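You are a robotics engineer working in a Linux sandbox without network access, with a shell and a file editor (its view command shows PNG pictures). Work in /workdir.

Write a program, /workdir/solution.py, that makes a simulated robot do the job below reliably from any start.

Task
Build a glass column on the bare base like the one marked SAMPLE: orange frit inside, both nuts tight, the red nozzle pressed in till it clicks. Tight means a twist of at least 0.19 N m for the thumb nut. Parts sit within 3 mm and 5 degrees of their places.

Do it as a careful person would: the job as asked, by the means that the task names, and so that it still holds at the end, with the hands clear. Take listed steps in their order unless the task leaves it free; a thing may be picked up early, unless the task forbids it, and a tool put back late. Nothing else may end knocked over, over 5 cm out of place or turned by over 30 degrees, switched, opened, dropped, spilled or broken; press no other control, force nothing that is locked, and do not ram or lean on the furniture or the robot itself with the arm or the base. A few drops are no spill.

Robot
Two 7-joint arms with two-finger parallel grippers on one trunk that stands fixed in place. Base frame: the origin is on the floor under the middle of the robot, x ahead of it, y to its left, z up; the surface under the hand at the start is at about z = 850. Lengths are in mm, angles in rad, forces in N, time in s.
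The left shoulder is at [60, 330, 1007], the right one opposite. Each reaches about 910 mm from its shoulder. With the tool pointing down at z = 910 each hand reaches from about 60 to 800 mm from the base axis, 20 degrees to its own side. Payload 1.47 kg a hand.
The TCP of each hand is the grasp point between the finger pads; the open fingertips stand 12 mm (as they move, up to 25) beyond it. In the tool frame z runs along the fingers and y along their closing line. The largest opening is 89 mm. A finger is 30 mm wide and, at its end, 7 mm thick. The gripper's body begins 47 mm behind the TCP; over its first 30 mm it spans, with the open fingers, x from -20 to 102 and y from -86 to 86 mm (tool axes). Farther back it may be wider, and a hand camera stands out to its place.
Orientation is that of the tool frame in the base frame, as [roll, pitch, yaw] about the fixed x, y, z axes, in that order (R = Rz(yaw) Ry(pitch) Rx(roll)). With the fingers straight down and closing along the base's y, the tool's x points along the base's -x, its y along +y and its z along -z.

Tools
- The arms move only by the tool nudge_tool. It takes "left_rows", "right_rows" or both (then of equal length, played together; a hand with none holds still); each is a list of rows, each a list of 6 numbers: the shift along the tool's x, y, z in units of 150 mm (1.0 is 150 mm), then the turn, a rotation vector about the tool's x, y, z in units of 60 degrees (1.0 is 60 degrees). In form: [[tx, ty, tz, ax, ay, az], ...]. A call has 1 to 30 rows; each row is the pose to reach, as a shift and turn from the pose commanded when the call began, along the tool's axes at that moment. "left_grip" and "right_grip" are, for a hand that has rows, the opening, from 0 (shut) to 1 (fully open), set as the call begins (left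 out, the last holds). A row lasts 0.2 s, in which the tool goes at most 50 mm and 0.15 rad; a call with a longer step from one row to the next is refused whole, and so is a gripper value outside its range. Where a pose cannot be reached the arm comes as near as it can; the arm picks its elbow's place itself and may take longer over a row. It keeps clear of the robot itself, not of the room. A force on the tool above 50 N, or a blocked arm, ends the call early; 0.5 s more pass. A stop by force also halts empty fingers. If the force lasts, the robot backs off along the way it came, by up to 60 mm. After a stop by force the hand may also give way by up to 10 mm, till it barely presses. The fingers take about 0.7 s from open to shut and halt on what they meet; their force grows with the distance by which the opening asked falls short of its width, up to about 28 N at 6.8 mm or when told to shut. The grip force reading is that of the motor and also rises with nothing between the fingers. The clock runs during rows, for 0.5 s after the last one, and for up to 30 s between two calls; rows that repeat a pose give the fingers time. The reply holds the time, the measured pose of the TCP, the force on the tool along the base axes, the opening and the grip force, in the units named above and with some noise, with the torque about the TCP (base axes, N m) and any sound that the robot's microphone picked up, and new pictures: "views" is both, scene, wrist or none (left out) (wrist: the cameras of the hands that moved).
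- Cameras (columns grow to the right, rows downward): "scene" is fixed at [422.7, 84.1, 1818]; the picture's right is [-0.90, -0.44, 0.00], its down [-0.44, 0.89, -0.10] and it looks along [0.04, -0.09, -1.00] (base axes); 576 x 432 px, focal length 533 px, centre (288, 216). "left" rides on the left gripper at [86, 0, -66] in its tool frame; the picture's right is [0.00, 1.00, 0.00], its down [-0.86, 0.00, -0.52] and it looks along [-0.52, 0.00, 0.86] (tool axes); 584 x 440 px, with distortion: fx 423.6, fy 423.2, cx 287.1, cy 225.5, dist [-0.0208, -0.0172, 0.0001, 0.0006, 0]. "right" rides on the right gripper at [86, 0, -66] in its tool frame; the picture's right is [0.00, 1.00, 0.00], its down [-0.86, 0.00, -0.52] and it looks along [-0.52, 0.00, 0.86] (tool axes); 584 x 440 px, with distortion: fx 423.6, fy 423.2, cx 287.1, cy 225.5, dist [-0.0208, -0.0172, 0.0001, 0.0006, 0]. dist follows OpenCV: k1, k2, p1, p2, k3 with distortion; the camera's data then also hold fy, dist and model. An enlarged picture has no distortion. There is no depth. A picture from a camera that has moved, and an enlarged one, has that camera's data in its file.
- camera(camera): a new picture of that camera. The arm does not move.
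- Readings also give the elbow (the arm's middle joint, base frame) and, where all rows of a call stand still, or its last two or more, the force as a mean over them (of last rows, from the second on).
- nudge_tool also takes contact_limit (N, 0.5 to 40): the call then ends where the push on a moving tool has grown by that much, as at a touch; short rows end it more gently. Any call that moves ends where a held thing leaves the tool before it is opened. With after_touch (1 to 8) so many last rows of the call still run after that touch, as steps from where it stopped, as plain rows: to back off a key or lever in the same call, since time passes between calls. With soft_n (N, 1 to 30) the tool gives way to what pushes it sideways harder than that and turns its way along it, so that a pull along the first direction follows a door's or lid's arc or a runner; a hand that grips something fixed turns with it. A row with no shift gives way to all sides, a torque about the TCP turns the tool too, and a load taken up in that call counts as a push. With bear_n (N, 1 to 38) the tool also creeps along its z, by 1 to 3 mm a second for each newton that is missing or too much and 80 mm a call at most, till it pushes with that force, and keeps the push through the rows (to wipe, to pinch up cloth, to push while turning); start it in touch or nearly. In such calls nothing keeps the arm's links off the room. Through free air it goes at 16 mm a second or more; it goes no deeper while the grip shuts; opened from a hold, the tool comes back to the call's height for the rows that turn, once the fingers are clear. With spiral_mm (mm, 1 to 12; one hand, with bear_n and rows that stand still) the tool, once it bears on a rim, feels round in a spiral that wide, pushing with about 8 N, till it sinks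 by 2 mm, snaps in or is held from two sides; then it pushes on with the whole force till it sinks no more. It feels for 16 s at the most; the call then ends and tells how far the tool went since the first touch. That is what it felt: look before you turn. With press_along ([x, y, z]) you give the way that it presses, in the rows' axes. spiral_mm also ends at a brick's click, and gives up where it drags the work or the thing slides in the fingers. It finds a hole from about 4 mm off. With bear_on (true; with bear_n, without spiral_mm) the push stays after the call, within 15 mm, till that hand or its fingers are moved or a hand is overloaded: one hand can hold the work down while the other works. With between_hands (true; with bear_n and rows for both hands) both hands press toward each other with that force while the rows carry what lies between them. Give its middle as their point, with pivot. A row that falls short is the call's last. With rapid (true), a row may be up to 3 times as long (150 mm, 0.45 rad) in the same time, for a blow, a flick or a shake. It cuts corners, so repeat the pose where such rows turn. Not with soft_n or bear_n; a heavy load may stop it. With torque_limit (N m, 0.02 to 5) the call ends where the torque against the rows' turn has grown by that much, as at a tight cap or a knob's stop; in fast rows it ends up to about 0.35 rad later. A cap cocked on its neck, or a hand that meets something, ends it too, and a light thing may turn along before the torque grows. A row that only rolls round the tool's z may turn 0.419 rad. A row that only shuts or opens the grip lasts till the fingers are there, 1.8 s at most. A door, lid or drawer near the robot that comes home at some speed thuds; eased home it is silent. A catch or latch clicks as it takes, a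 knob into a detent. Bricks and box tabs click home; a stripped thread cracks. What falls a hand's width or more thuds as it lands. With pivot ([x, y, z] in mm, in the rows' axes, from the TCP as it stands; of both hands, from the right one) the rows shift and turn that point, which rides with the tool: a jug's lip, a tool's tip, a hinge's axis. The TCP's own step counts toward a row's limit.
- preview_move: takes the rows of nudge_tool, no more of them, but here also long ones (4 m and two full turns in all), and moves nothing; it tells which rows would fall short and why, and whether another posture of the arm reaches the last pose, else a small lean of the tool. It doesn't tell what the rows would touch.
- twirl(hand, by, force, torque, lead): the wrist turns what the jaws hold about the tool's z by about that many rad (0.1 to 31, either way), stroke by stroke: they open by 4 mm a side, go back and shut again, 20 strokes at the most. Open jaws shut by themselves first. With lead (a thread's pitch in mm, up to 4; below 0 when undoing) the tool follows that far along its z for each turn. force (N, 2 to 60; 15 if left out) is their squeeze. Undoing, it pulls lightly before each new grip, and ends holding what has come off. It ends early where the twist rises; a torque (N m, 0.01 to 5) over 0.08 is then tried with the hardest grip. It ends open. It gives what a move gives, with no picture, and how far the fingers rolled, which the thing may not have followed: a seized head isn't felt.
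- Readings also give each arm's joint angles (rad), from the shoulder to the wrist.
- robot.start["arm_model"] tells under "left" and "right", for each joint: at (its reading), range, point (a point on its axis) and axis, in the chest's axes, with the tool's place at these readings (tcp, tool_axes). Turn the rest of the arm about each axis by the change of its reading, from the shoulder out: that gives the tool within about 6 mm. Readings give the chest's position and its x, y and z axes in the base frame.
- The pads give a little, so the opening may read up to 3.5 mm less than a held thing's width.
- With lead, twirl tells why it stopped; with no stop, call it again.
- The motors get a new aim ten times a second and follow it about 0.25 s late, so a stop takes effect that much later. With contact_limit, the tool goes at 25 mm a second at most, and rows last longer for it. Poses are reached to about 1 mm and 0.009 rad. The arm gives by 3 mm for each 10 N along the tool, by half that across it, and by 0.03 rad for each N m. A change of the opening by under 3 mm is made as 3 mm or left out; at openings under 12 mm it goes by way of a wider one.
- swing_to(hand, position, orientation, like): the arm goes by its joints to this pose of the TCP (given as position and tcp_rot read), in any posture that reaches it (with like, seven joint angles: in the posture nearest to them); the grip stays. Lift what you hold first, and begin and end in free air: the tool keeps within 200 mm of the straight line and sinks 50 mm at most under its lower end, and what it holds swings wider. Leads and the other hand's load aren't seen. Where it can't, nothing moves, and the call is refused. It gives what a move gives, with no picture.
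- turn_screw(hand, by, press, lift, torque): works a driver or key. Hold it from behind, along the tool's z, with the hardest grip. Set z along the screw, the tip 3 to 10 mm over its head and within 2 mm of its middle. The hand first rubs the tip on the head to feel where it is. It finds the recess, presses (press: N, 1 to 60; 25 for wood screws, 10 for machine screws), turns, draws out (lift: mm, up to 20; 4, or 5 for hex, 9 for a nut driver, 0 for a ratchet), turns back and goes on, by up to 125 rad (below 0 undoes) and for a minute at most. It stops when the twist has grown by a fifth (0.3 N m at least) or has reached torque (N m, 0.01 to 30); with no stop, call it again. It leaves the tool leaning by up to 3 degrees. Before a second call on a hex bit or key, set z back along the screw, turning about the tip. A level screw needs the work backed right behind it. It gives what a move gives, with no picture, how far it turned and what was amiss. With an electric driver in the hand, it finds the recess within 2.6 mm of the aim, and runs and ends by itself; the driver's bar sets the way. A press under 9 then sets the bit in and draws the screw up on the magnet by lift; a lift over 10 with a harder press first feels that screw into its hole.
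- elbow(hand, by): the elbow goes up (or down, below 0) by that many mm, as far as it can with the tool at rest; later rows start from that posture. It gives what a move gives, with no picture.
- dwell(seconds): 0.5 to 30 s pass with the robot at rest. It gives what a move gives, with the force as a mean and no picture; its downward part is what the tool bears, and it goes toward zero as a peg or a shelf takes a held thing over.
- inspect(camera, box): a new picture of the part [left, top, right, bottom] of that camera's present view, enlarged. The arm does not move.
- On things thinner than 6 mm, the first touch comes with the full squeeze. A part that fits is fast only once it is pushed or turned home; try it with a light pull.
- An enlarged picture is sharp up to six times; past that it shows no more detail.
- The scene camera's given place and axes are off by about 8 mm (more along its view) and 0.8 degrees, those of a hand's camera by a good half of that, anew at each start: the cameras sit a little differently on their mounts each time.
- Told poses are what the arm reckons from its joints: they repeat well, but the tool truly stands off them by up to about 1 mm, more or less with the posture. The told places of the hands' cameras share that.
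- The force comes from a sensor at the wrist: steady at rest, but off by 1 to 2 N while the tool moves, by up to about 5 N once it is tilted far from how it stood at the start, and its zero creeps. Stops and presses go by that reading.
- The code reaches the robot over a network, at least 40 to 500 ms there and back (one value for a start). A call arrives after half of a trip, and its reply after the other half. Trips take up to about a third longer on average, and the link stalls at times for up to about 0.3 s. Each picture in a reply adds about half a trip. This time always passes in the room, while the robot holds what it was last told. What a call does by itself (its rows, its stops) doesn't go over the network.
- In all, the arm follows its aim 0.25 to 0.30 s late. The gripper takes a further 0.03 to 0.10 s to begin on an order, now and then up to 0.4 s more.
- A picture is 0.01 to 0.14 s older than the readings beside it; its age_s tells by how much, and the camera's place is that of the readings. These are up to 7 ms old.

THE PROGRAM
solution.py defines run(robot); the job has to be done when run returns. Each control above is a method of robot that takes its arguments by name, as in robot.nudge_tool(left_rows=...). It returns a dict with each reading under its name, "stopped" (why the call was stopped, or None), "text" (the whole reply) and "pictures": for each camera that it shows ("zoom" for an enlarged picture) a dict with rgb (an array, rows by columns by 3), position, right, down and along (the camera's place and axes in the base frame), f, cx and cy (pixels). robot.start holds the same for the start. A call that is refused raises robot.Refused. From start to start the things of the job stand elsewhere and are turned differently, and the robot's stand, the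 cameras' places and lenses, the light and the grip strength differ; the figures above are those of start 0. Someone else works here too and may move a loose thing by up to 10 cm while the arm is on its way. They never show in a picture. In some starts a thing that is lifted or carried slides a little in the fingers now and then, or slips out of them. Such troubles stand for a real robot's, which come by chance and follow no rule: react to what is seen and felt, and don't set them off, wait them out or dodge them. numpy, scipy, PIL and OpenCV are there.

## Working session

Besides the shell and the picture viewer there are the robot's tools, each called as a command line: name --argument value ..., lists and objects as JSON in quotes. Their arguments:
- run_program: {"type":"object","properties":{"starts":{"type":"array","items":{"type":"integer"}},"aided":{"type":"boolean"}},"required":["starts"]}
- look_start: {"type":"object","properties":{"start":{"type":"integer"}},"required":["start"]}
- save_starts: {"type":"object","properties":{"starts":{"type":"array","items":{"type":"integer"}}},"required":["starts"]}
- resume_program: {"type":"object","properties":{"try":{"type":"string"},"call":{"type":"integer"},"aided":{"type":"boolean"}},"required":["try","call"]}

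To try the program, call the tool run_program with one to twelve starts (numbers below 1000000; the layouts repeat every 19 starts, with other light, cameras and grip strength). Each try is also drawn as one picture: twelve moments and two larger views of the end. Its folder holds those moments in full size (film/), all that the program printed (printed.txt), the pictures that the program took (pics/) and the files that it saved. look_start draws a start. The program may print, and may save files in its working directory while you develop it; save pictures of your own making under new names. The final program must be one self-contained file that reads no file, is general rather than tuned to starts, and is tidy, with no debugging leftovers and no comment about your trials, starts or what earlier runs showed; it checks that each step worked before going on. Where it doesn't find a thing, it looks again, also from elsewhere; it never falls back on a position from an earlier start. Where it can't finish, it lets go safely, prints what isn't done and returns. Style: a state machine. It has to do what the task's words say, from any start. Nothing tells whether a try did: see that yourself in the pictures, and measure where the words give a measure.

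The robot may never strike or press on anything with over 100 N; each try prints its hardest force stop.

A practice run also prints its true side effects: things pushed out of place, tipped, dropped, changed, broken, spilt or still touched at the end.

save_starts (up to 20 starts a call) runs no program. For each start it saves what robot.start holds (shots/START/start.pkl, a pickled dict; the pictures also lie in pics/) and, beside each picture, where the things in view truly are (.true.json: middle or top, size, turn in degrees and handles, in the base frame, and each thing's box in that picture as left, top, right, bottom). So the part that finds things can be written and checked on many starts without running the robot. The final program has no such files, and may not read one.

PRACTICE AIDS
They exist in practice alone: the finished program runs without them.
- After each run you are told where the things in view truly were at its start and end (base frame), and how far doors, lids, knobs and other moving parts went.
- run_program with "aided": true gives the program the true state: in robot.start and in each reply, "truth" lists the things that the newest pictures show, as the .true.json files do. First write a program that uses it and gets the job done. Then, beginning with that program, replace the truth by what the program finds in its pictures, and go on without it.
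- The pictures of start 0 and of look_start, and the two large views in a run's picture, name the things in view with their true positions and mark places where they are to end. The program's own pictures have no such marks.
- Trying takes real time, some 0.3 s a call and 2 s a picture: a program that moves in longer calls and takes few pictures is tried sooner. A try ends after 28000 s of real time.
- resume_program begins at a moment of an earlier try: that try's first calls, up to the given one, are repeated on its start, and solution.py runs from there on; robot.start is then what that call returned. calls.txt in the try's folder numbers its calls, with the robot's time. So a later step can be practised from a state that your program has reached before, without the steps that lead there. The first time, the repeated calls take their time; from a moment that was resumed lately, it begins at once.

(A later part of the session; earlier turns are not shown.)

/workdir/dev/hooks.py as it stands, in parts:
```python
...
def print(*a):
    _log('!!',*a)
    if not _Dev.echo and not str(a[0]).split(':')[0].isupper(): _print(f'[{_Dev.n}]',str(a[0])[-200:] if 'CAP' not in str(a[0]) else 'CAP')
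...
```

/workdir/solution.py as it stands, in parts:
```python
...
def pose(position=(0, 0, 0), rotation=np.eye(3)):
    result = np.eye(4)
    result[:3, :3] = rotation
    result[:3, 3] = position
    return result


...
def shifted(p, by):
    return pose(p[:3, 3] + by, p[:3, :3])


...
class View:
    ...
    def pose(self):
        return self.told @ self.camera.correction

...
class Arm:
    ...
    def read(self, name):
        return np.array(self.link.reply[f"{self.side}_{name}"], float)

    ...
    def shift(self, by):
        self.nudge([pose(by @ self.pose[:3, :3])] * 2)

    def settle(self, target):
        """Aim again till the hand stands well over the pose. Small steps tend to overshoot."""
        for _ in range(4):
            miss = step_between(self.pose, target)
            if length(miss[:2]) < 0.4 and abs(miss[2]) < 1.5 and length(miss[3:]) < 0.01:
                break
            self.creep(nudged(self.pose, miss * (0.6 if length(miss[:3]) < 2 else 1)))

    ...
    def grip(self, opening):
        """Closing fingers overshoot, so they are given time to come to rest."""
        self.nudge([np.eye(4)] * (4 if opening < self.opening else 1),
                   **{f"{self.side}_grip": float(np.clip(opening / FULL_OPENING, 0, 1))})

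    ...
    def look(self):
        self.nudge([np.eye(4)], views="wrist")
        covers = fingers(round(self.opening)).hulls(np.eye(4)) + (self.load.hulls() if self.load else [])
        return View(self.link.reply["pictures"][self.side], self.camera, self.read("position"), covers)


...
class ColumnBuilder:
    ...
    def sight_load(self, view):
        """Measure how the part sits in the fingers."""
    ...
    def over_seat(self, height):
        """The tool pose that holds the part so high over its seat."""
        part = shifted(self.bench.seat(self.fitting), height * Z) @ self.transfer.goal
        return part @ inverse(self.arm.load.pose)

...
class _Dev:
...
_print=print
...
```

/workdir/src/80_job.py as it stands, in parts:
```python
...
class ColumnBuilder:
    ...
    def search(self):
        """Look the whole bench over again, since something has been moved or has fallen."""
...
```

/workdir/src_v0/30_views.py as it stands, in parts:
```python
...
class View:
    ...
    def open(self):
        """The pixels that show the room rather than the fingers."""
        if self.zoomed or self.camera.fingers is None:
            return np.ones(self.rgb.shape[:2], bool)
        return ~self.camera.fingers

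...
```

```bash
cd /workdir && sed -n 95,265p src/20_shapes.py
```

```text
        return Solid(*self.pieces, *other.pieces, bores=self.bores + other.bores)

    def creases(self):
        return np.vstack([line for piece in self.pieces + self.bores for line in piece.creases()])

    def skin(self):
        return np.vstack([piece.skin(4) for piece in self.pieces])

    def hulls(self, place):
        """The corners of each convex piece, with the solid at that pose."""
        return [apply(place, piece.corners) for piece in self.pieces]

    def edges(self, eye):
        """Points and directions of the edges that are in sight from the eye."""
        lines = np.vstack([self.creases] + [line for piece in self.pieces + self.bores
                                            for line in piece.flanks(eye)])
        if not self.clear:
            steps = np.geomspace(0.5, 2 * self.radius, 12 + int(self.radius / 4))
            sight = lines[:, :3] + steps[:, None, None] * unit(eye - lines[:, :3])
            inside = np.any([piece.depth(sight) > 0.05 for piece in self.pieces], axis=0)
            for bore in self.bores:
                inside &= bore.depth(sight) < -0.05
            lines = lines[~inside.any(0)]
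        return lines[:, :3], lines[:, 3:]


def tip_reach(opening):
    """How far the fingertips stand beyond the TCP; the fingers swing on 55 mm links."""
    return np.sqrt(55 ** 2 - (opening / 2 - 9) ** 2) - 30.0


@functools.lru_cache(maxsize=None)
def fingers(opening):
    """The fingers with their links, in the tool frame."""
    half, tip = opening / 2, tip_reach(opening)
    return Solid(*[Box((-width, side * inner, tip - back), (width, side * outer, tip - front))
                   for side in (-1, 1) for width, inner, outer, front, back in
                   ((15.5, half, half + 7, 0, 39), (8, half + 7, half + 10.5, 7, 22),
                    (8, half + 7, half + 13.5, 22, 39), (15, half, half + 20, 38, 74),
                    (9, half + 20, half + 34, 49, 74), (7, half + 34, 56 + 0.68 * half, 57, 90))])


@functools.lru_cache(maxsize=None)
def hand(opening):
    """The fingers, the gripper's body, the camera and the arm's last link, in the tool frame."""
    return Solid(*fingers(opening).pieces, Box((-15, -25, -48), (15, 25, -15)),
                 Box((-25, -50, -72), (25, 50, -48)), Box((-29, -50, -98), (29, 50, -72)),
                 Box((-38, -50, -150), (38, 50, -98)), Box((-56, -17, -115), (-30, 17, -79)),
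                 Box((25, -12, -120), (74, 12, -86)), Box((73, -15, -96), (105, 15, -62)),
                 Lathe((50, -300), (50, -150)))


BULGE = Lathe((15, -65), (45, -50), (65, -15), (65, 15))     # several of these cover the forearm


# ---------------------------------------------------------------------------
# The parts, and the order in which they go together.
# ---------------------------------------------------------------------------

ROD_X = 33.0            # each rod stands this far from the column's axis
ROD_TOP = 148.0         # over the middle of the base plate
NUT_HOME = 140.0        # a tight nut's middle over that of the base plate
THREAD_PITCH = 1.0
TIGHT_TWIST = 0.3       # N m, safely over the 0.19 that makes a thumb nut tight


def at_rods(*profile):
    return [Lathe(*profile, x=x) for x in (-ROD_X, ROD_X)]


@dataclasses.dataclass(frozen=True, eq=False)
class Kind:
    """A kind of thing. Its frame lies in its middle, with z up as it sits in the column."""
    name: str
    colour: str
    solid: Solid
    width: float = 0.0          # between the pads
    squeeze: float = 7.0        # by how much the grip is asked to fall short of the width
    tip_levels: tuple = ()      # the z down to which the fingertips may reach, the best first
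    round: bool = True
    reversible: bool = False    # the same either way up


PLATE = Box((-56, -42, -7), (56, 42, 7))
BARE_BASE = Solid(PLATE, *at_rods((3, 7), (3, ROD_TOP - 1), (2, ROD_TOP)))
BASE = Kind("base", "slate", Solid(PLATE), round=False)
BOARD = Kind("parts board", "grey", Solid(Box((-80, -80, -8), (80, 80, 8))), round=False)
OUTLET = Kind("outlet block", "white",
              Solid(Box((-45, -16, -16), (45, 16, 0)), Lathe((7.5, 0), (7.5, 14.5), (6, 16)),
                    bores=at_rods((3.3, -16), (3.3, 0))),
              width=32, tip_levels=(-12, -8, -5), round=False)
RING = Kind("seal ring", "black",
            Solid(Lathe((13.9, -3.8), (13.9, 3.8)), bores=[Lathe((8, -3.8), (8, 3.8))]),
            width=28, squeeze=3.3, tip_levels=(-2.5, -1.5), reversible=True)
TUBE = Kind("glass tube", "glass",
            Solid(Lathe((12, -42.5), (12, 42.5)), bores=[Lathe((7.9, -42.5), (7.9, 42.5))],
                  clear=True),
            width=24, squeeze=6, tip_levels=(15, 25), reversible=True)
FRIT = Kind("frit", "orange", Solid(Lathe((6, -8), (7.2, -6.8), (7.2, 6.8), (6, 8))),
            width=14.4, squeeze=5, tip_levels=(-1.5, 1), reversible=True)
INLET = Kind("inlet block", "blue",
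             Solid(Box((-45, -16, -4), (45, 16, 12)), Lathe((6, -12), (7.5, -10.5), (7.5, -4)),
                   bores=[*at_rods((3.3, -4), (3.3, 12)), Lathe((2.8, 2), (2.8, 12))]),
             width=32, tip_levels=(-1, 3, 6, 7.5), round=False)
NUT = Kind("thumb nut", "black",
           Solid(Lathe((12.5, -3), (12.5, 8)), Lathe((6.7, -8), (6.7, -3)),
                 bores=[Lathe((3.3, -8), (3.3, 8))]),
           width=25, squeeze=9, tip_levels=(-4, -1, 2))
NOZZLE = Kind("nozzle", "red",
              Solid(Lathe((7, -7.5), (7, 12.5), (4.2, 15.5)), Lathe((2.55, -15.3), (2.55, -7.5))),
              width=14, tip_levels=(-3, 1, 4))


@dataclasses.dataclass(frozen=True, eq=False)
class Fitting:
    """How a part goes onto its host, in the host's frame."""
    kind: Kind
    seat: np.ndarray    # where its middle comes to rest
    entry: float        # the height over the seat at which it meets what guides it
    release: float = 0  # the height over the seat at which it should be let go
    slide: float = 2    # the greatest height over the seat from which it gets home alone


FITTINGS = (        # their host is the base
    Fitting(OUTLET, 23 * Z, entry=141, release=38, slide=75),
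    Fitting(RING, 27 * Z, entry=16, slide=8),
    Fitting(TUBE, 73.5 * Z, entry=8),
    Fitting(FRIT, 47 * Z, entry=77, release=72, slide=74),
    Fitting(INLET, 120 * Z, entry=32),
    Fitting(NUT, 145.7 * Z - ROD_X * X, entry=10.3, slide=3),
    Fitting(NUT, 145.7 * Z + ROD_X * X, entry=10.3, slide=3),
    Fitting(NOZZLE, 139.5 * Z, entry=8),
)
# The rods leave the hand little room, so the ring is best put on the outlet block beforehand.
RING_ON_OUTLET = Fitting(RING, 4 * Z, entry=16, slide=8)


def assembly(fittings):
    """The base with those parts on it."""
    solid = BARE_BASE
    for fitting in fittings:
        middle = flat(fitting.seat) + NUT_HOME * Z if fitting.kind is NUT else fitting.seat
        solid = solid.joined(fitting.kind.solid.moved(middle))
    return solid


@dataclasses.dataclass(eq=False)
class Thing:
    kind: Kind
    pose: np.ndarray
    score: float = 0.0  # how well the pictures bear it out; 0 while it is missing

    @property
    def middle(self):
        return self.pose[:3, 3]

    @property
    def tilt(self):
        tilt = angle(self.pose[:3, 2], Z)
        return min(tilt, np.pi - tilt) if self.kind.reversible else tilt

    def hulls(self):
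        return self.kind.solid.hulls(self.pose)


@dataclasses.dataclass(eq=False)
class Load(Thing):
    """A thing in the fingers, with its pose in the tool frame."""
    width: float = 0.0
```

```bash
cd /workdir && cat > dev/noz.py <<'E'
"""noz.py GLOB: nozzle insertions in brief"""
import sys,glob,re,ast
for f in sorted(glob.glob(f'/workdir/runs/{sys.argv[1]}/log.txt')):
    L=[' '.join(l.split()) for l in open(f)]
    for i,l in enumerate(L):
        if l.endswith('INSERT 7'):
            j=i+1
            while j<len(L) and not re.search(r' [A-Z_]{4,} \d$',L[j]): j+=1
            blk=L[i:j]
            P=lambda l: ast.literal_eval(re.search(r' p (\[.*?\])',l).group(1))
            F=lambda l: ast.literal_eval(re.search(r' F (\[.*?\])',l).group(1))
            t=[k for k,l in enumerate(blk) if "'contact_limit': 3.0" in l]
            if not t: continue
            t=t[0]
            plan=re.search(r'pitch (-?\d+)',L[i-1]); 
            b=[l for l in blk if ' base 3 ' in l]; h=[l for l in blk if ' hand nozzle' in l]
            be=re.search(r'err \[(.*?)\]',b[-1]).group(1) if b and 'err' in b[-1] else ''
            he=re.search(r'err \[(.*?)\]',h[-1]).group(1) if h and 'err' in h[-1] else ''
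            snap=[k for k,l in enumerate(blk) if 'snap' in l]
            p0=P(blk[t]); out=f"{f.split('/')[-2]} pitch {plan.group(1) if plan else '?'} "
            if snap:
                e=P(blk[snap[0]])
                out+=f"touch-final {[round(a-b,1) for a,b in zip(p0,e)]} Fsnap {F(blk[snap[0]-1])[2]} n {snap[0]-t} "
            else: out+='NOSNAP '
            out+='T ' if 'changed by' in blk[t] else '- '
            sp=[l for l in blk if 'spiral' in l]
            if sp: 
                m=re.search(r"touch': (\[.*?\])",sp[0]); out+='spiral '+(m.group(1) if m else '?')+f' F {F(sp[0])}'
            print(out)
E
python3 dev/noz.py '0[23]*'
```

```text
025_start4 pitch 0 touch-final [0.5, -0.3, 10.0] Fsnap 13.7 n 17 T spiral [-3.8, 0.0, 0.8] F [3.3, -0.5, 1.4]
028_start7 pitch 1 touch-final [-0.3, 0.2, 10.1] Fsnap 13.1 n 18 T spiral [0.4, -0.5, -2.7] F [0.0, 0.2, 2.1]
031_start38 pitch 0 NOSNAP T spiral [-1.7, 1.4, -1.3] F [-1.6, -5.0, 1.5]
031_start38 pitch 5 touch-final [-0.4, 0.4, 7.9] Fsnap 12.9 n 17 T spiral [1.4, 0.3, -0.8] F [-0.8, -1.1, 1.9]
031_start43 pitch 0 touch-final [-0.5, 0.1, 9.0] Fsnap 12.4 n 17 T spiral [0.7, -0.2, -0.3] F [1.0, 0.5, 0.7]
031_start46 pitch -20 NOSNAP T spiral [-2.8, 2.6, 1.1] F [3.3, 0.8, 0.3]
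031_start46 pitch 0 touch-final [-2.2, -0.5, 9.3] Fsnap 13.7 n 15 T spiral [1.7, 1.0, -2.6] F [-0.5, -1.1, 2.4]
031_start48 pitch 4 NOSNAP T spiral [-2.5, -1.8, -3.4] F [-0.2, 0.1, 5.5]
031_start49 pitch 1 NOSNAP T spiral [1.5, -2.4, -2.5] F [0.6, 0.1, 2.4]
031_start49 pitch -0 touch-final [0.6, -1.2, 12.7] Fsnap 12.3 n 24 T spiral [-0.5, 1.2, -2.8] F [0.6, 1.1, 3.2]
031_start50 pitch 90 NOSNAP T spiral [0.1, -0.5, -3.5] F [-4.9, -0.3, 8.8]
031_start51 pitch 20 touch-final [-0.2, -0.3, 7.5] Fsnap 12.9 n 16 T spiral [0.4, 0.5, -2.0] F [-5.0, -2.1, 7.5]
031_start52 pitch 0 touch-final [0.7, 0.7, 9.7] Fsnap 14.4 n 16 T spiral [-0.4, -0.6, -0.2] F [0.0, 1.2, 2.0]
031_start53 pitch -0 touch-final [0.7, 0.8, 7.5] Fsnap 12.2 n 18 T spiral [0.0, -0.5, 0.1] F [-0.3, 2.0, 0.6]
031_start54 pitch 0 touch-final [1.0, -0.3, 9.4] Fsnap 11.0 n 15 T spiral [-1.0, 0.5, -1.4] F [1.0, -1.8, 1.4]
031_start56 pitch 0 touch-final [-0.3, -0.6, 7.6] Fsnap 14.0 n 15 T spiral [0.5, 0.9, 0.2] F [1.8, -1.5, 2.1]
032_start13 pitch 20 touch-final [0.2, -0.7, 7.4] Fsnap 13.6 n 17 T spiral [0.3, 0.8, -2.0] F [-1.9, -1.2, 7.1]
032_start14 pitch 0 NOSNAP T spiral [2.5, 3.1, -1.1] F [-1.6, -0.8, 1.2]
032_start3 pitch 0 touch-final [-0.3, -1.1, 8.5] Fsnap 12.9 n 15 T spiral [-0.3, 1.2, -0.4] F [1.2, -0.5, 1.3]
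032_start4 pitch -0 touch-final [0.7, -0.4, 7.5] Fsnap 12.4 n 14 T spiral [-2.1, 1.3, 1.2] F [3.9, -0.7, 1.1]
032_start6 pitch 0 touch-final [2.2, 0.1, 7.5] Fsnap 12.1 n 14 T spiral [-2.3, -0.4, 0.4] F [1.9, 0.6, 0.4]
032_start9 pitch 0 touch-final [0.6, 1.1, 6.5] Fsnap 12.5 n 13 T spiral [-0.4, -1.8, 0.2] F [-1.0, 2.6, -0.1]
033_start58 pitch 0 touch-final [-0.5, 0.5, 7.9] Fsnap 13.5 n 18 T spiral [0.7, -0.5, 0.0] F [2.4, 0.1, 1.0]
033_start59 pitch 0 touch-final [-1.1, -0.4, 8.9] Fsnap 12.6 n 16 T spiral [1.5, 0.4, -1.1] F [1.6, 0.8, 1.0]
033_start60 pitch -0 touch-final [1.0, 1.8, 9.5] Fsnap 13.3 n 17 T spiral [-0.9, -2.3, -0.6] F [-4.0, 3.3, 1.1]
033_start61 pitch 0 touch-final [0.6, -0.3, 7.9] Fsnap 14.3 n 15 T spiral [0.0, 0.2, -2.4] F [-1.1, 1.5, 7.8]
033_start64 pitch 0 touch-final [1.5, 0.2, 8.1] Fsnap 12.9 n 18 T spiral [-1.0, 0.0, -0.7] F [0.3, -1.4, 1.7]
033_start65 pitch 20 touch-final [-0.6, 0.2, 7.7] Fsnap 12.5 n 20 T spiral [0.9, -0.8, -0.2] F [1.2, -1.1, 1.8]
033_start66 pitch 0 touch-final [-0.8, 0.3, 8.1] Fsnap 13.0 n 16 T spiral [1.1, -0.3, -0.8] F [-1.0, 2.2, 1.5]
033_start67 pitch 0 touch-final [-0.2, -0.1, 8.8] Fsnap 12.8 n 17 T spiral [0.3, -0.1, -2.1] F [0.3, -0.7, 5.8]
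033_start75 pitch 0 touch-final [2.7, 0.3, 7.4] Fsnap 8.8 n 17 T spiral [-3.0, -2.3, 0.5] F [0.3, 3.4, 0.9]
035_start63 pitch 0 touch-final [0.4, 0.7, 9.6] Fsnap 13.7 n 17 T spiral [-0.6, -0.9, -1.4] F [3.8, 1.2, 0.0]
038_start74 pitch 0 touch-final [0.7, 3.1, 10.5] Fsnap 20.6 n 27 T spiral [-0.1, -3.2, -0.2] F [1.4, -1.1, 0.6]
038_start76 pitch 0 touch-final [-1.2, -0.1, 7.7] Fsnap 13.0 n 17 T spiral [1.2, 0.7, 0.0] F [2.0, 0.2, 1.1]
038_start78 pitch 0 touch-final [0.1, 1.0, 8.6] Fsnap 13.4 n 17 T spiral [0.0, -1.1, 0.0] F [3.4, 2.6, 0.5]
038_start81 pitch 0 touch-final [1.3, 1.0, 9.6] Fsnap 13.4 n 18 T spiral [-0.7, -2.2, -0.6] F [-4.5, 3.3, 1.0]
038_start84 pitch 35 touch-final [0.2, -0.5, 7.5] Fsnap 13.4 n 21 T spiral [0.5, 0.2, 0.0] F [-1.8, 1.4, 1.8]
038_start86 pitch 0 touch-final [0.2, -0.2, 8.7] Fsnap 12.8 n 17 T spiral [-0.3, 0.5, -1.8] F [1.0, -4.1, 6.2]
038_start88 pitch 90 NOSNAP T spiral [0.0, 0.1, -5.4] F [-0.6, -1.5, 3.0]
038_start89 pitch 20 touch-final [0.6, -0.2, 11.1] Fsnap 12.5 n 7 T spiral [-0.1, 0.3, -4.2] F [0.1, -3.9, 6.6]
038_start91 pitch 0 touch-final [0.3, -0.3, 8.4] Fsnap 13.2 n 18 T spiral [0.3, 0.4, 0.1] F [-1.5, 0.3, 1.9]
038_start92 pitch 0 NOSNAP T spiral [2.0, -2.4, -1.0] F [-4.3, -3.8, 2.6]
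038_start94 pitch 0 NOSNAP T spiral [-4.5, 1.0, -1.5] F [-0.2, -0.5, 1.2]
```

```bash
cd /workdir && cat dev/build.py && cat dev/hooks.py
```

```text
"""build.py [final | RUN CALL | mode=n,n ... cap=N]"""
import glob,sys,pickle
s=''.join(open(f).read() for f in sorted(glob.glob('/workdir/src/*.py')))
A=[a for a in sys.argv[1:] if '=' not in a]
if A!=['final']:
    s+=open('/workdir/dev/hooks.py').read()
    if A:
        sn=pickle.load(open(f'/workdir/runs/{A[0]}/rec.pkl','rb'))[1]; s+=f'_RESUME=({A[1]},{sn[int(A[1])]!r})\n'
    for k,v in (a.split('=') for a in sys.argv[1:] if '=' in a):
        if k=='cap': s+=f'_CAP={v}\n'
        else:
            for n in v.split(','): s+=f"_MODES[{tuple(pickle.load(open(f'/workdir/shots/{n}/start.pkl','rb'))['left_position'])}]={k!r}\n"
open('/workdir/solution.py','w').write(s); compile(s,'s','exec')


# ===== DEV HOOKS =====
import pickle as _pk, time as _time, traceback as _tb
np.set_printoptions(precision=1, suppress=True, linewidth=200)
_NAMES={'column base':BASE,'outlet block':OUTLET,'seal ring':RING,'column tube':TUBE,'frit':FRIT,'inlet block':INLET,'thumb nut':NUT,'inlet nozzle':NOZZLE,'column parts board':BOARD}
_CAP=1700
class _Dev:
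    n=0; replies=[]; truth=None; clock=0; snaps={}; lines=[]; job=None; echo=False
def _log(*a):
    s=f'{_Dev.n:3d} {_Dev.clock:5.0f} '+' '.join(map(str,a)); _Dev.lines.append(s)
    if _Dev.echo: _print(s)
_print=print
def print(*a):
    _log('!!',*a)
    if not _Dev.echo and not str(a[0]).split(':')[0].isupper(): _print(f'[{_Dev.n}]',str(a[0])[-200:] if 'CAP' not in str(a[0]) else 'CAP')
class _Rec:
    def __init__(s,r): s.r=r; s.start=r.start; s.Refused=r.Refused; s.keep(r.start,'start',{})
    def keep(s,rep,name,kw):
        d={k:v for k,v in rep.items() if k!='pictures'}; d['pictures']={c:{k:v for k,v in p.items() if k!='rgb'} for c,p in (rep.get('pictures') or {}).items()}
        _Dev.replies.append((_Dev.n,name,kw,d)); _Dev.clock=rep.get('clock',_Dev.clock)
        if rep.get('pictures'): _Dev.truth=rep.get('truth')
    def __getattr__(s,name):
        def f(**kw):
            _Dev.n+=1
            if _Dev.clock>_CAP: raise RuntimeError('CAP')
            rep=getattr(s.r,name)(**kw); s.keep(rep,name,kw)
            h=kw.get('hand') or ('left' if 'left_rows' in kw else 'right')
            o={k:(round(v,2) if isinstance(v,float) else v) for k,v in kw.items() if not k.endswith('_rows') and k not in('press_along','hand','position','orientation','like')}
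            ex={a[-22:]:b for a,b in rep.items() if not a.startswith(('left_','right_','chest','clock','text','pictures','truth','stopped','right joints','left joints','taken','hardest','stops','force stops'))}
            if h+'_position' in rep: _log('   .',name[:5],h[0],len(kw.get(h+'_rows',[])),o or '','p',rep[h+'_position'],'F',rep[h+'_ft_force'],'Mz',rep[h+'_wrist_torque'][2],'w',rep[h+'_grip_width'],rep[h+'_grasp_force'],(rep['stopped'] or '').split(';')[0][10:],ex or '')
            return rep
        return f
def _err(kind,mid):
    c=[np.array(t['centre'],float)-(70*Z if kind is BASE else 0) for t in _Dev.truth or [] if _NAMES.get(t['name']) is kind]
    if not c: return ''
    i=int(np.argmin([length(x-mid) for x in c])); t=[t for t in _Dev.truth if _NAMES.get(t['name']) is kind][i]
    return f"err {mid-c[i]} ttilt {t.get('tilt')}"
def _wrap(cls,name,after):
    f=getattr(cls,name)
    def g(self,*a,**k):
        r=f(self,*a,**k); after(self,r,*a); return r
    setattr(cls,name,g)
def _th(t): return f'{t.kind.name} {t.middle} tilt {t.tilt/DEG:.1f} s {t.score:.2f}'
_wrap(Bench,'sight_base',lambda b,r,v:_log(' base',len(v),_th(b.base),f'yaw {azimuth_of(b.base.pose[:3,0])/DEG:.1f}',_err(BASE,b.base.middle)))
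_wrap(Bench,'map_clutter',lambda b,r,v:_log(' stock level',round(b.level,1),'edge',b.near_edge,'|',' | '.join(_th(t) for t in [b.base,b.sample,b.board]+b.loose)))
_wrap(Bench,'sight_part',lambda b,r,t,v:_log(' part',_th(t),f'raw {edge_support(t.kind.solid,t.pose,v[-1:]):.2f}',_err(t.kind,t.middle)))
_fih=fit_in_hand
def fit_in_hand(load,view,*a):
    r=_fih(load,view,*a); d=step_between(load.pose,r.pose); _log(' hand',r.kind.name,r.middle,'moved',d[:3],f'pitch {d[4]/DEG:.1f} s {r.score:.2f}',_err(r.kind,apply(view.tool,r.middle))); return r
_foc=fit_on_host
def fit_on_host(f,base,views):
    r=_foc(f,base,views); _log(' check',_th(r),'off',apply(inverse(base),r.middle)-f.seat,_err(r.kind,r.middle)); return r
class _P(_pk.Pickler):
    def persistent_id(s,o):
        if isinstance(o,Kind): return 'K'+o.name
        if isinstance(o,Fitting): return 'F%d'%(*FITTINGS,RING_ON_OUTLET).index(o)
        if isinstance(o,Link): return 'L'
        if isinstance(o,(Relief,Planner,View)): return 'N'
        if isinstance(o,type) and globals().get(o.__name__) is o: return 'C'+o.__name__
class _U(_pk.Unpickler):
    def persistent_load(s,i): return {'K':lambda:[k for k in _NAMES.values() if k.name==i[1:]][0],'F':lambda:(*FITTINGS,RING_ON_OUTLET)[int(i[1:])],'L':lambda:s.link,'N':lambda:None,'C':lambda:globals()[i[1:]]}[i[0]]()
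def _snap(j,state):
    import io,zlib; b=io.BytesIO(); _P(b).dump((state.name,j.__dict__)); _Dev.snaps.setdefault(_Dev.n,zlib.compress(b.getvalue(),1))
def _restore(robot,blob):
    import io,zlib; j=ColumnBuilder.__new__(ColumnBuilder); u=_U(io.BytesIO(zlib.decompress(blob))); u.link=Link(robot); name,d=u.load(); j.placed=False; j.fitting=FITTINGS[0]; j.insertions=0; j.__dict__.update(d)
    j.bench.skyline=j.bench.relief(); j.bench.__dict__.setdefault('mishaps',[]); j.bench.__dict__.setdefault('ring_on_outlet',False)
    for a in j.arms:
        if not hasattr(a.camera,'mount'): a.camera.mount=shifted(MOUNT,(-.4,0,.2)); a.camera.offset=a.offset
        if not hasattr(a.reach,'senses'): a.reach=Reach(_S0['arm_model'][a.side],_S0['chest position'])
    if j.part and len(j.bench.fitted)<8: j.planner=Planner(j.bench,j.arms,j.part,j.fitting)
    return j,State[name]
_step=ColumnBuilder.step
def _stepper(j,state):
    _snap(j,state); _log(state.name,len(j.bench.fitted)); r=_step(j,state)
    if state is State.PLAN and r in(State.PICK,State.INSERT,State.SET_DOWN):
        t=j.transfer; u=t.load.pose[:3,2]; _log(' plan',t.arm.side,t.load.kind.name,'direct' if t.direct else f'relay {t.goal[:3,3]} {t.goal[2,2]:.0f}',f'pitch {np.arctan2(u[0],-u[2])/DEG:.0f}',t.load.middle)
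    return r
ColumnBuilder.step=_stepper
_RESUME=None
_MODES={}
def _scatter(j):
    rng=np.random.default_rng(int(j.bench.base.middle[0]))
    for part in list(j.bench.loose):
        try:
            j.part=part; P=j.planner=Planner(j.bench,j.arms,part,j.fitting); S=variants(part.kind,part.pose); j.transfer=P.best(S,S,False)
            if not j.transfer: continue
            j.pick(); a=j.arm; spot=P.free_spots[0]+rng.uniform(-25,25,3)*(X+Y)
            T=pose(spot+a.pose[:3,3]-apply(a.pose,a.load.middle),a.pose[:3,:3])
            for _ in range(99):
                G=nudged(T,np.r_[0,0,150,rng.uniform(20,60)*DEG*heading(rng.uniform(0,7))])
                if a.reach.strain(shifted(G,60*Z))<9: break
            a.travel(G); way=heading(rng.uniform(0,7))@a.pose[:3,:3]; part.pose=a.pose@a.load.pose; a.load=None
            a.nudge([pose(k*20*way) for k in (1,2,3)],**{a.side+'_grip':1.0}); _log(' dropped',part.kind.name,part.middle); part.pose=pose(flat(part.middle)+860*Z); part.score=1
        except Setback as e: print('scatter',e); j.arm.load=None; j.arm.rise()
def _ringtest(j,state):
    rng=np.random.default_rng(int(j.link.reply['left_position'][0]*10)); os_=ColumnBuilder.over_seat; D=np.zeros(2)
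    def over(self,h):
        T=os_(self,h); return shifted(T,D[0]*unit(np.cross(T[:3,1],Z))+D[1]*T[:3,1])
    ColumnBuilder.over_seat=over
    state=j.step(state)
    for k in range(99):
        sq=(3.4,4.3,5.5)[k%3]; object.__setattr__(RING,'squeeze',sq)
        if k%3==0: D0=rng.choice([-1.5,1.5])*(k>0),rng.choice([-.5,0,.5])*(k>0)
        j.attempts=0; j.bench.mishaps=[]; D[:]=D0; out=[]
        while not j.bench.ring_on_outlet:
            if state is State.DONE: return
            was=state; state=j.step(state)
            if was is State.PICK: out.append(f'w{j.arm.opening}')
            if was is State.CHECK:
                D[:]=0; t={x['name']:x for x in _Dev.truth}.get('seal ring',{}); out.append(f"z{t.get('centre',[0]*3)[2]:.0f}/{t.get('tilt')}")
            if was in (State.PRESS,State.SEARCH,State.SET_DOWN): out.append(was.name)
        _print(_Dev.n,sq,np.array(D0),*out)
        j.bench.ring_on_outlet=False; j.part.score=1; j.part.pose=j.bench.seat(j.fitting)
        while True:
            if state is State.DONE: return
            j.insertions=2; was=state; state=j.step(state)
            if was is State.SET_DOWN and state is State.PLAN: break
def _quick(j,state,wob):
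    rng=np.random.default_rng(int(j.link.reply['left_position'][0]*10)); b=j.bench; ptc=ColumnBuilder.press_till_click; bear=Arm.bear; n=[0]
    def p(self,*a):
        if not n[0]:
            d=3*heading(rng.uniform(0,7)); _print('spiral end',self.arm.pose[:3,3]-self.over_seat(0)[:3,3],'to',d@self.arm.pose[:3,:3]); self.arm.bear(6); self.arm.shift(flat(self.over_seat(0)[:3,3]+d-self.arm.pose[:3,3]))
            if not wob: Arm.bear=lambda *a,**k:None
        n[0]+=1; c=_Dev.n; ptc(self,*a); Arm.bear=bear; _print('press',c,_Dev.n,'held' if self.holding else 'tips',self.clicked)
    ColumnBuilder.press_till_click=p
    while len(b.fitted)<8 and state is not State.DONE:
        if len(b.fitted)==3: b.fitted.append(FITTINGS[3])
        if len(b.fitted)==5: b.fitted+=FITTINGS[5:7]; j.nuts_tight=True
        state=j.step(state)
    b.fitted=b.fitted[:5]; return state
def _drops(j,order):
    rng=np.random.default_rng(int(j.link.reply['left_position'][0]*10)); b=j.bench
    for f in order:
        Bench.next_fitting=lambda s:FITTINGS[f]
        for k in range(4):
            state=State.SEARCH if k else State.PLAN; j.attempts=4 if k else 0; b.mishaps=[]; out=[]; c=_Dev.n
            while state not in (State.INSERT,State.FINISH):
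                was=state; state=j.step(state)
                if was is not State.PLAN: out.append(was.name[:3]+('!' if state is State.RECOVER else ''))
            if k: _print(c,FITTINGS[f].kind.name,*out,'FAIL' if state is State.FINISH else f'{Thing(j.part.kind,j.arm.pose@j.arm.load.pose).tilt/DEG:.0f}',_err(j.part.kind,apply(j.arm.pose,j.arm.load.middle)) if j.arm.load else '')
            if state is State.FINISH: j.arm.load=None; break
            a=j.arm; P=j.planner
            if k==3:
                j.transfer=P.to_bench([])
                if j.transfer: j.step(State.SET_DOWN)
                if not a.load: break
            spot=P.free_spots[0]; T=pose(spot+a.pose[:3,3]-apply(a.pose,a.load.middle),a.pose[:3,:3])
            try:
                for _ in range(999):
                    G=nudged(T,np.r_[0,0,rng.uniform(90,140),rng.uniform(40,90)*DEG*heading(rng.uniform(0,7))])
                    if a.reach.strain(shifted(G,90*Z))<9 and b.skyline.gaps(a.free_way(G,89))[-1]>8: break
                a.travel(G); a.move(G,step=12); a.load=None; a.grip(80); _log(' dropped',j.part.kind.name)
            except Setback as e: print('drop',e); a.load=None; a.grip(80)
            a.rise()
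def run(robot):
    t0=_time.time(); _Dev.n=_RESUME[0] if _RESUME else 0; _Dev.replies=[]; _Dev.snaps={}; _Dev.lines=[]
    robot=_Rec(robot)
    try:
        j,state=_restore(robot,_RESUME[1]) if _RESUME else (ColumnBuilder(robot),State.SURVEY); _Dev.job=j
        if _MODES.get(tuple(robot.start['left_position']))=='scatter': j.step(state); _scatter(j); state=State.SEARCH
        if _MODES.get(tuple(robot.start['left_position']))=='ring': _ringtest(j,state); state=State.DONE
        m=_MODES.get(tuple(robot.start['left_position']),'')
        if m[:5]=='quick':
            state=_quick(j,state,m=='quick')
            if state is not State.DONE: _drops(j,[5,3,5]); state=State.DONE
        if m[:4]=='drop': j.step(state); _drops(j,[int(c) for c in m[4:]]); state=State.DONE
        while state is not State.DONE: state=j.step(state)
    except Exception: print(_tb.format_exc()[-900:])
    finally:
        if not _Dev.echo:
            _pk.dump((_Dev.replies,_Dev.snaps),open('rec.pkl','wb')); open('log.txt','w').write('\n'.join(_Dev.lines)+'\n')
            _print('real',round(_time.time()-t0),'cpu',round(_time.process_time()))
```

```bash
cd /workdir && python3 dev/build.py 038_start94 533 cap=9000 && cat >> solution.py <<'E'
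class _Stop(Exception): pass
def _pecks(self):
    arm=self.arm; f=self.fitting
    arm.grip(0); _print('grip',arm.read('grasp_force'))
    idle=arm.force; T0=self.over_seat(0); R=T0[:3,:3]
    for ax in (0,1):
        for d in (0,-4,-3,-2,-1,0,1,2,3,4):
            T=shifted(T0,d*R[:,ax])
            arm.settle(shifted(T,(f.entry+4)*Z))
            _feel(arm,shifted(T,(f.entry-5)*Z))
            def st(): return f"{(arm.pose[:3,3]-T0[:3,3])@R*[1,1,-1]} F{(arm.force-idle)@R*[1,1,-1]}"
            out=[st()]
            for _ in range(6):
                if (arm.force-idle)[2]>4: break
                arm.shift(-0.9*Z)
            out.append(st())
            arm.shift(6*Z)
            _print(ax,d,*out)
    self.sight_load(arm.look()); _print(_Dev.lines[-1])
    raise _Stop
_feel=Arm.feel
Arm.feel=lambda *a,**k:_pecks(_Dev.job)
E
```

```text
(no output)
```

resume_program --try "038_start94" --call 533 --aided true

```text
start 94: the program ran to its end; ended at 1444 s after 170 calls; force stops 0; side effects: gc fitting is still touched; picture: runs/039_start94/film.png
truly, at the start (base frame, mm): column base middle [393.0, -440.0, 927.0], turned 169.0 degrees; outlet block middle [496.0, -285.0, 866.0], turned 162.0 degrees; seal ring middle [452.0, -212.0, 854.0], turned -93.0 degrees; column tube middle [348.0, -177.0, 892.0], turned 5.0 degrees; frit middle [600.0, -77.0, 858.0], turned 177.0 degrees; inlet block middle [595.0, -167.0, 862.0], turned 110.0 degrees; thumb nut middle [383.0, 31.0, 861.0], turned 52.0 degrees; thumb nut middle [336.0, -225.0, 858.0], turned -93.0 degrees; inlet nozzle middle [524.0, -185.0, 865.0], turned -82.0 degrees; column parts board middle [474.0, 24.0, 858.0], turned -95.0 degrees; lab cleaner bottle trigger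 middle [693.0, -445.0, 1030.0], turned to -0.0 degrees (shut 0.0, open 20.0)
truly, at the end (base frame, mm): column base middle [390.0, -437.0, 927.0], turned 165.0 degrees; outlet block middle [390.0, -437.0, 880.0], turned 165.0 degrees; seal ring middle [389.0, -437.0, 884.0], turned 158.0 degrees; column tube middle [390.0, -437.0, 930.0], turned -55.0 degrees; frit middle [389.0, -437.0, 904.0], turned 18.0 degrees; inlet block middle [390.0, -437.0, 977.0], turned 165.0 degrees; thumb nut middle [423.0, -446.0, 997.0], turned -24.0 degrees; thumb nut middle [357.0, -428.0, 997.0], turned 12.0 degrees; inlet nozzle middle [387.0, -440.0, 1008.0], turned -119.0 degrees; lab cleaner bottle trigger middle [693.0, -445.0, 1030.0], turned to -0.0 degrees (shut 0.0, open 20.0); lab cleaner bottle middle [720.0, -460.0, 962.0], turned -30.0 degrees; sponge middle [700.0, -340.0, 866.0]; dial middle [730.0, -230.0, 898.0], turned to 0.0 degrees (shut 0.0, open 355.0); kitchen timer middle [730.0, -230.0, 867.0], turned -90.0 degrees
truly, parts that move: lab cleaner bottle trigger turns from 0 (shut) to 20 (open) degrees: -0 at the start, -0 to -0 on the way, -0 at the end; dial turns from 0 (shut) to 355 (open) degrees: 0 at the start, 0 to 0 on the way, 0 at the end; balance switch turns from 0 (shut) to 24 (open) degrees: -0 at the start, -0 to -0 on the way, -0 at the end; heater switch turns from 0 (shut) to 24 (open) degrees: -0 at the start, -0 to -0 on the way, -0 at the end; heater dial turns from 0 (shut) to 140 (open) degrees: 0 at the start, 0 to 0 on the way, 0 at the end; tip drawer slides from 0 (shut) to 380 (open) mm: 0 at the start, 0 to 0 on the way, 0 at the end; tare key slides from 0 (shut) to 3 (open) mm: -0 at the start, -0 to -0 on the way, -0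 at the end; base cupboard door turns from 0 (shut) to 105 (open) degrees: 0 at the start, 0 to 0 on the way, 0 at the end
grip 24.6
0 0 [0.3 0.1 6.8] F[0.1 0.2 1. ] [ 0.4 -0.   5.8] F[-0.4  0.1  4.3]
0 -4 [-3.7  0.1  8.2] F[ 0.3 -0.1  1.7] [-3.8  0.1  7.7] F[-0.6 -0.5  4.3]
0 -3 [-2.3  0.2  8.2] F[-0.  -0.1  0.1] [-3.1  0.   8.4] F[-0.6  0.1  4.3]
0 -2 [-1.7 -0.1  8.2] F[-0.1 -0.4  0.3] [-2.6 -0.   8.1] F[-0.7 -0.1  4.7]
0 -1 [-0.7 -0.   7.9] F[2.5 0.4 1.1] [-0.3  0.3  6. ] F[2.2 0.  5. ]
0 0 [-0.   0.   7.2] F[0.2 0.  0.4] [-0.2  0.1  5.8] F[-0.5 -0.1  5.1]
0 1 [ 0.3 -0.1  8.4] F[ 0.2 -0.3 -0. ] [0.7 0.1 6.1] F[-3.  -0.   4.4]
0 2 [ 2.2 -0.1  7.9] F[ 0.4 -0.6 -0.1] [ 2.3 -0.1  7.9] F[-0.5 -0.5  4.2]
0 3 [ 2.4 -0.   7.6] F[-0.3 -0.6  0.6] [2.3 0.1 5.6] F[-1.1 -0.1  4.4]
0 4 [ 4.6 -0.4  7.8] F[ 0.6 -0.4  0.2] [ 4.5 -0.4  7.4] F[-0.6 -0.3  4.4]
1 0 [0.8 0.4 7.5] F[ 0.3 -0.2  1.2] [0.7 0.3 7.1] F[-0.3 -0.3  4.4]
1 -4 [ 0.3 -4.2  7.9] F[ 0.2 -0.5  1.1] [ 0.3 -4.2  7.4] F[-1.2 -0.3  5.8]
1 -3 [ 0.5 -2.7  7.7] F[ 0.5 -0.4  0.7] [ 0.3 -2.8  7.3] F[-1.4 -0.3  6.2]
1 -2 [ 0.5 -1.4  7.6] F[ 0.6 -0.4  0.3] [ 0.4 -1.5  7.2] F[-0.4 -0.5  4.7]
1 -1 [ 0.2 -0.8  7.4] F[ 0.8 -0.5  0.1] [ 0.  -0.8  7.1] F[-0.5 -0.6  4.2]
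1 0 [ 0.1 -0.   7.3] F[ 0.3 -0.9  0.2] [-0.1 -0.1  7. ] F[-0.4 -0.9  4.6]
1 1 [0.  0.9 7.6] F[ 0.3 -0.7  0.9] [-0.2  1.   7.4] F[-1.  -0.6  4.8]
1 2 [0.2 2.1 7.6] F[ 0.2 -0.3  0.9] [0.1 2.1 7.3] F[-0.6 -0.5  4.7]
1 3 [0.  2.6 7.6] F[ 0.5 -0.6  0.2] [-0.1  2.5  7.2] F[-0.6 -0.8  4.4]
1 4 [-0.6  3.5  7.5] F[ 0.9 -0.6  0.6] [-0.7  3.5  7.2] F[-0.4 -0.6  4.8]
703  1444  hand nozzle [-0.3  0.1 21.1] moved [-0.7 -0.1 -0.7] pitch -7.5 s 0.55 err [ 0.4  1.3 -0.3] ttilt 8
[703] olution.py", line 2345, in <lambda>
    Arm.feel=lambda *a,**k:_pecks(_Dev.job)
                           ~~~~~~^^^^^^^^^^
  File "solution.py", line 2343, in _pecks
    raise _Stop
<run_path>._Stop

real 521 cpu 3
```

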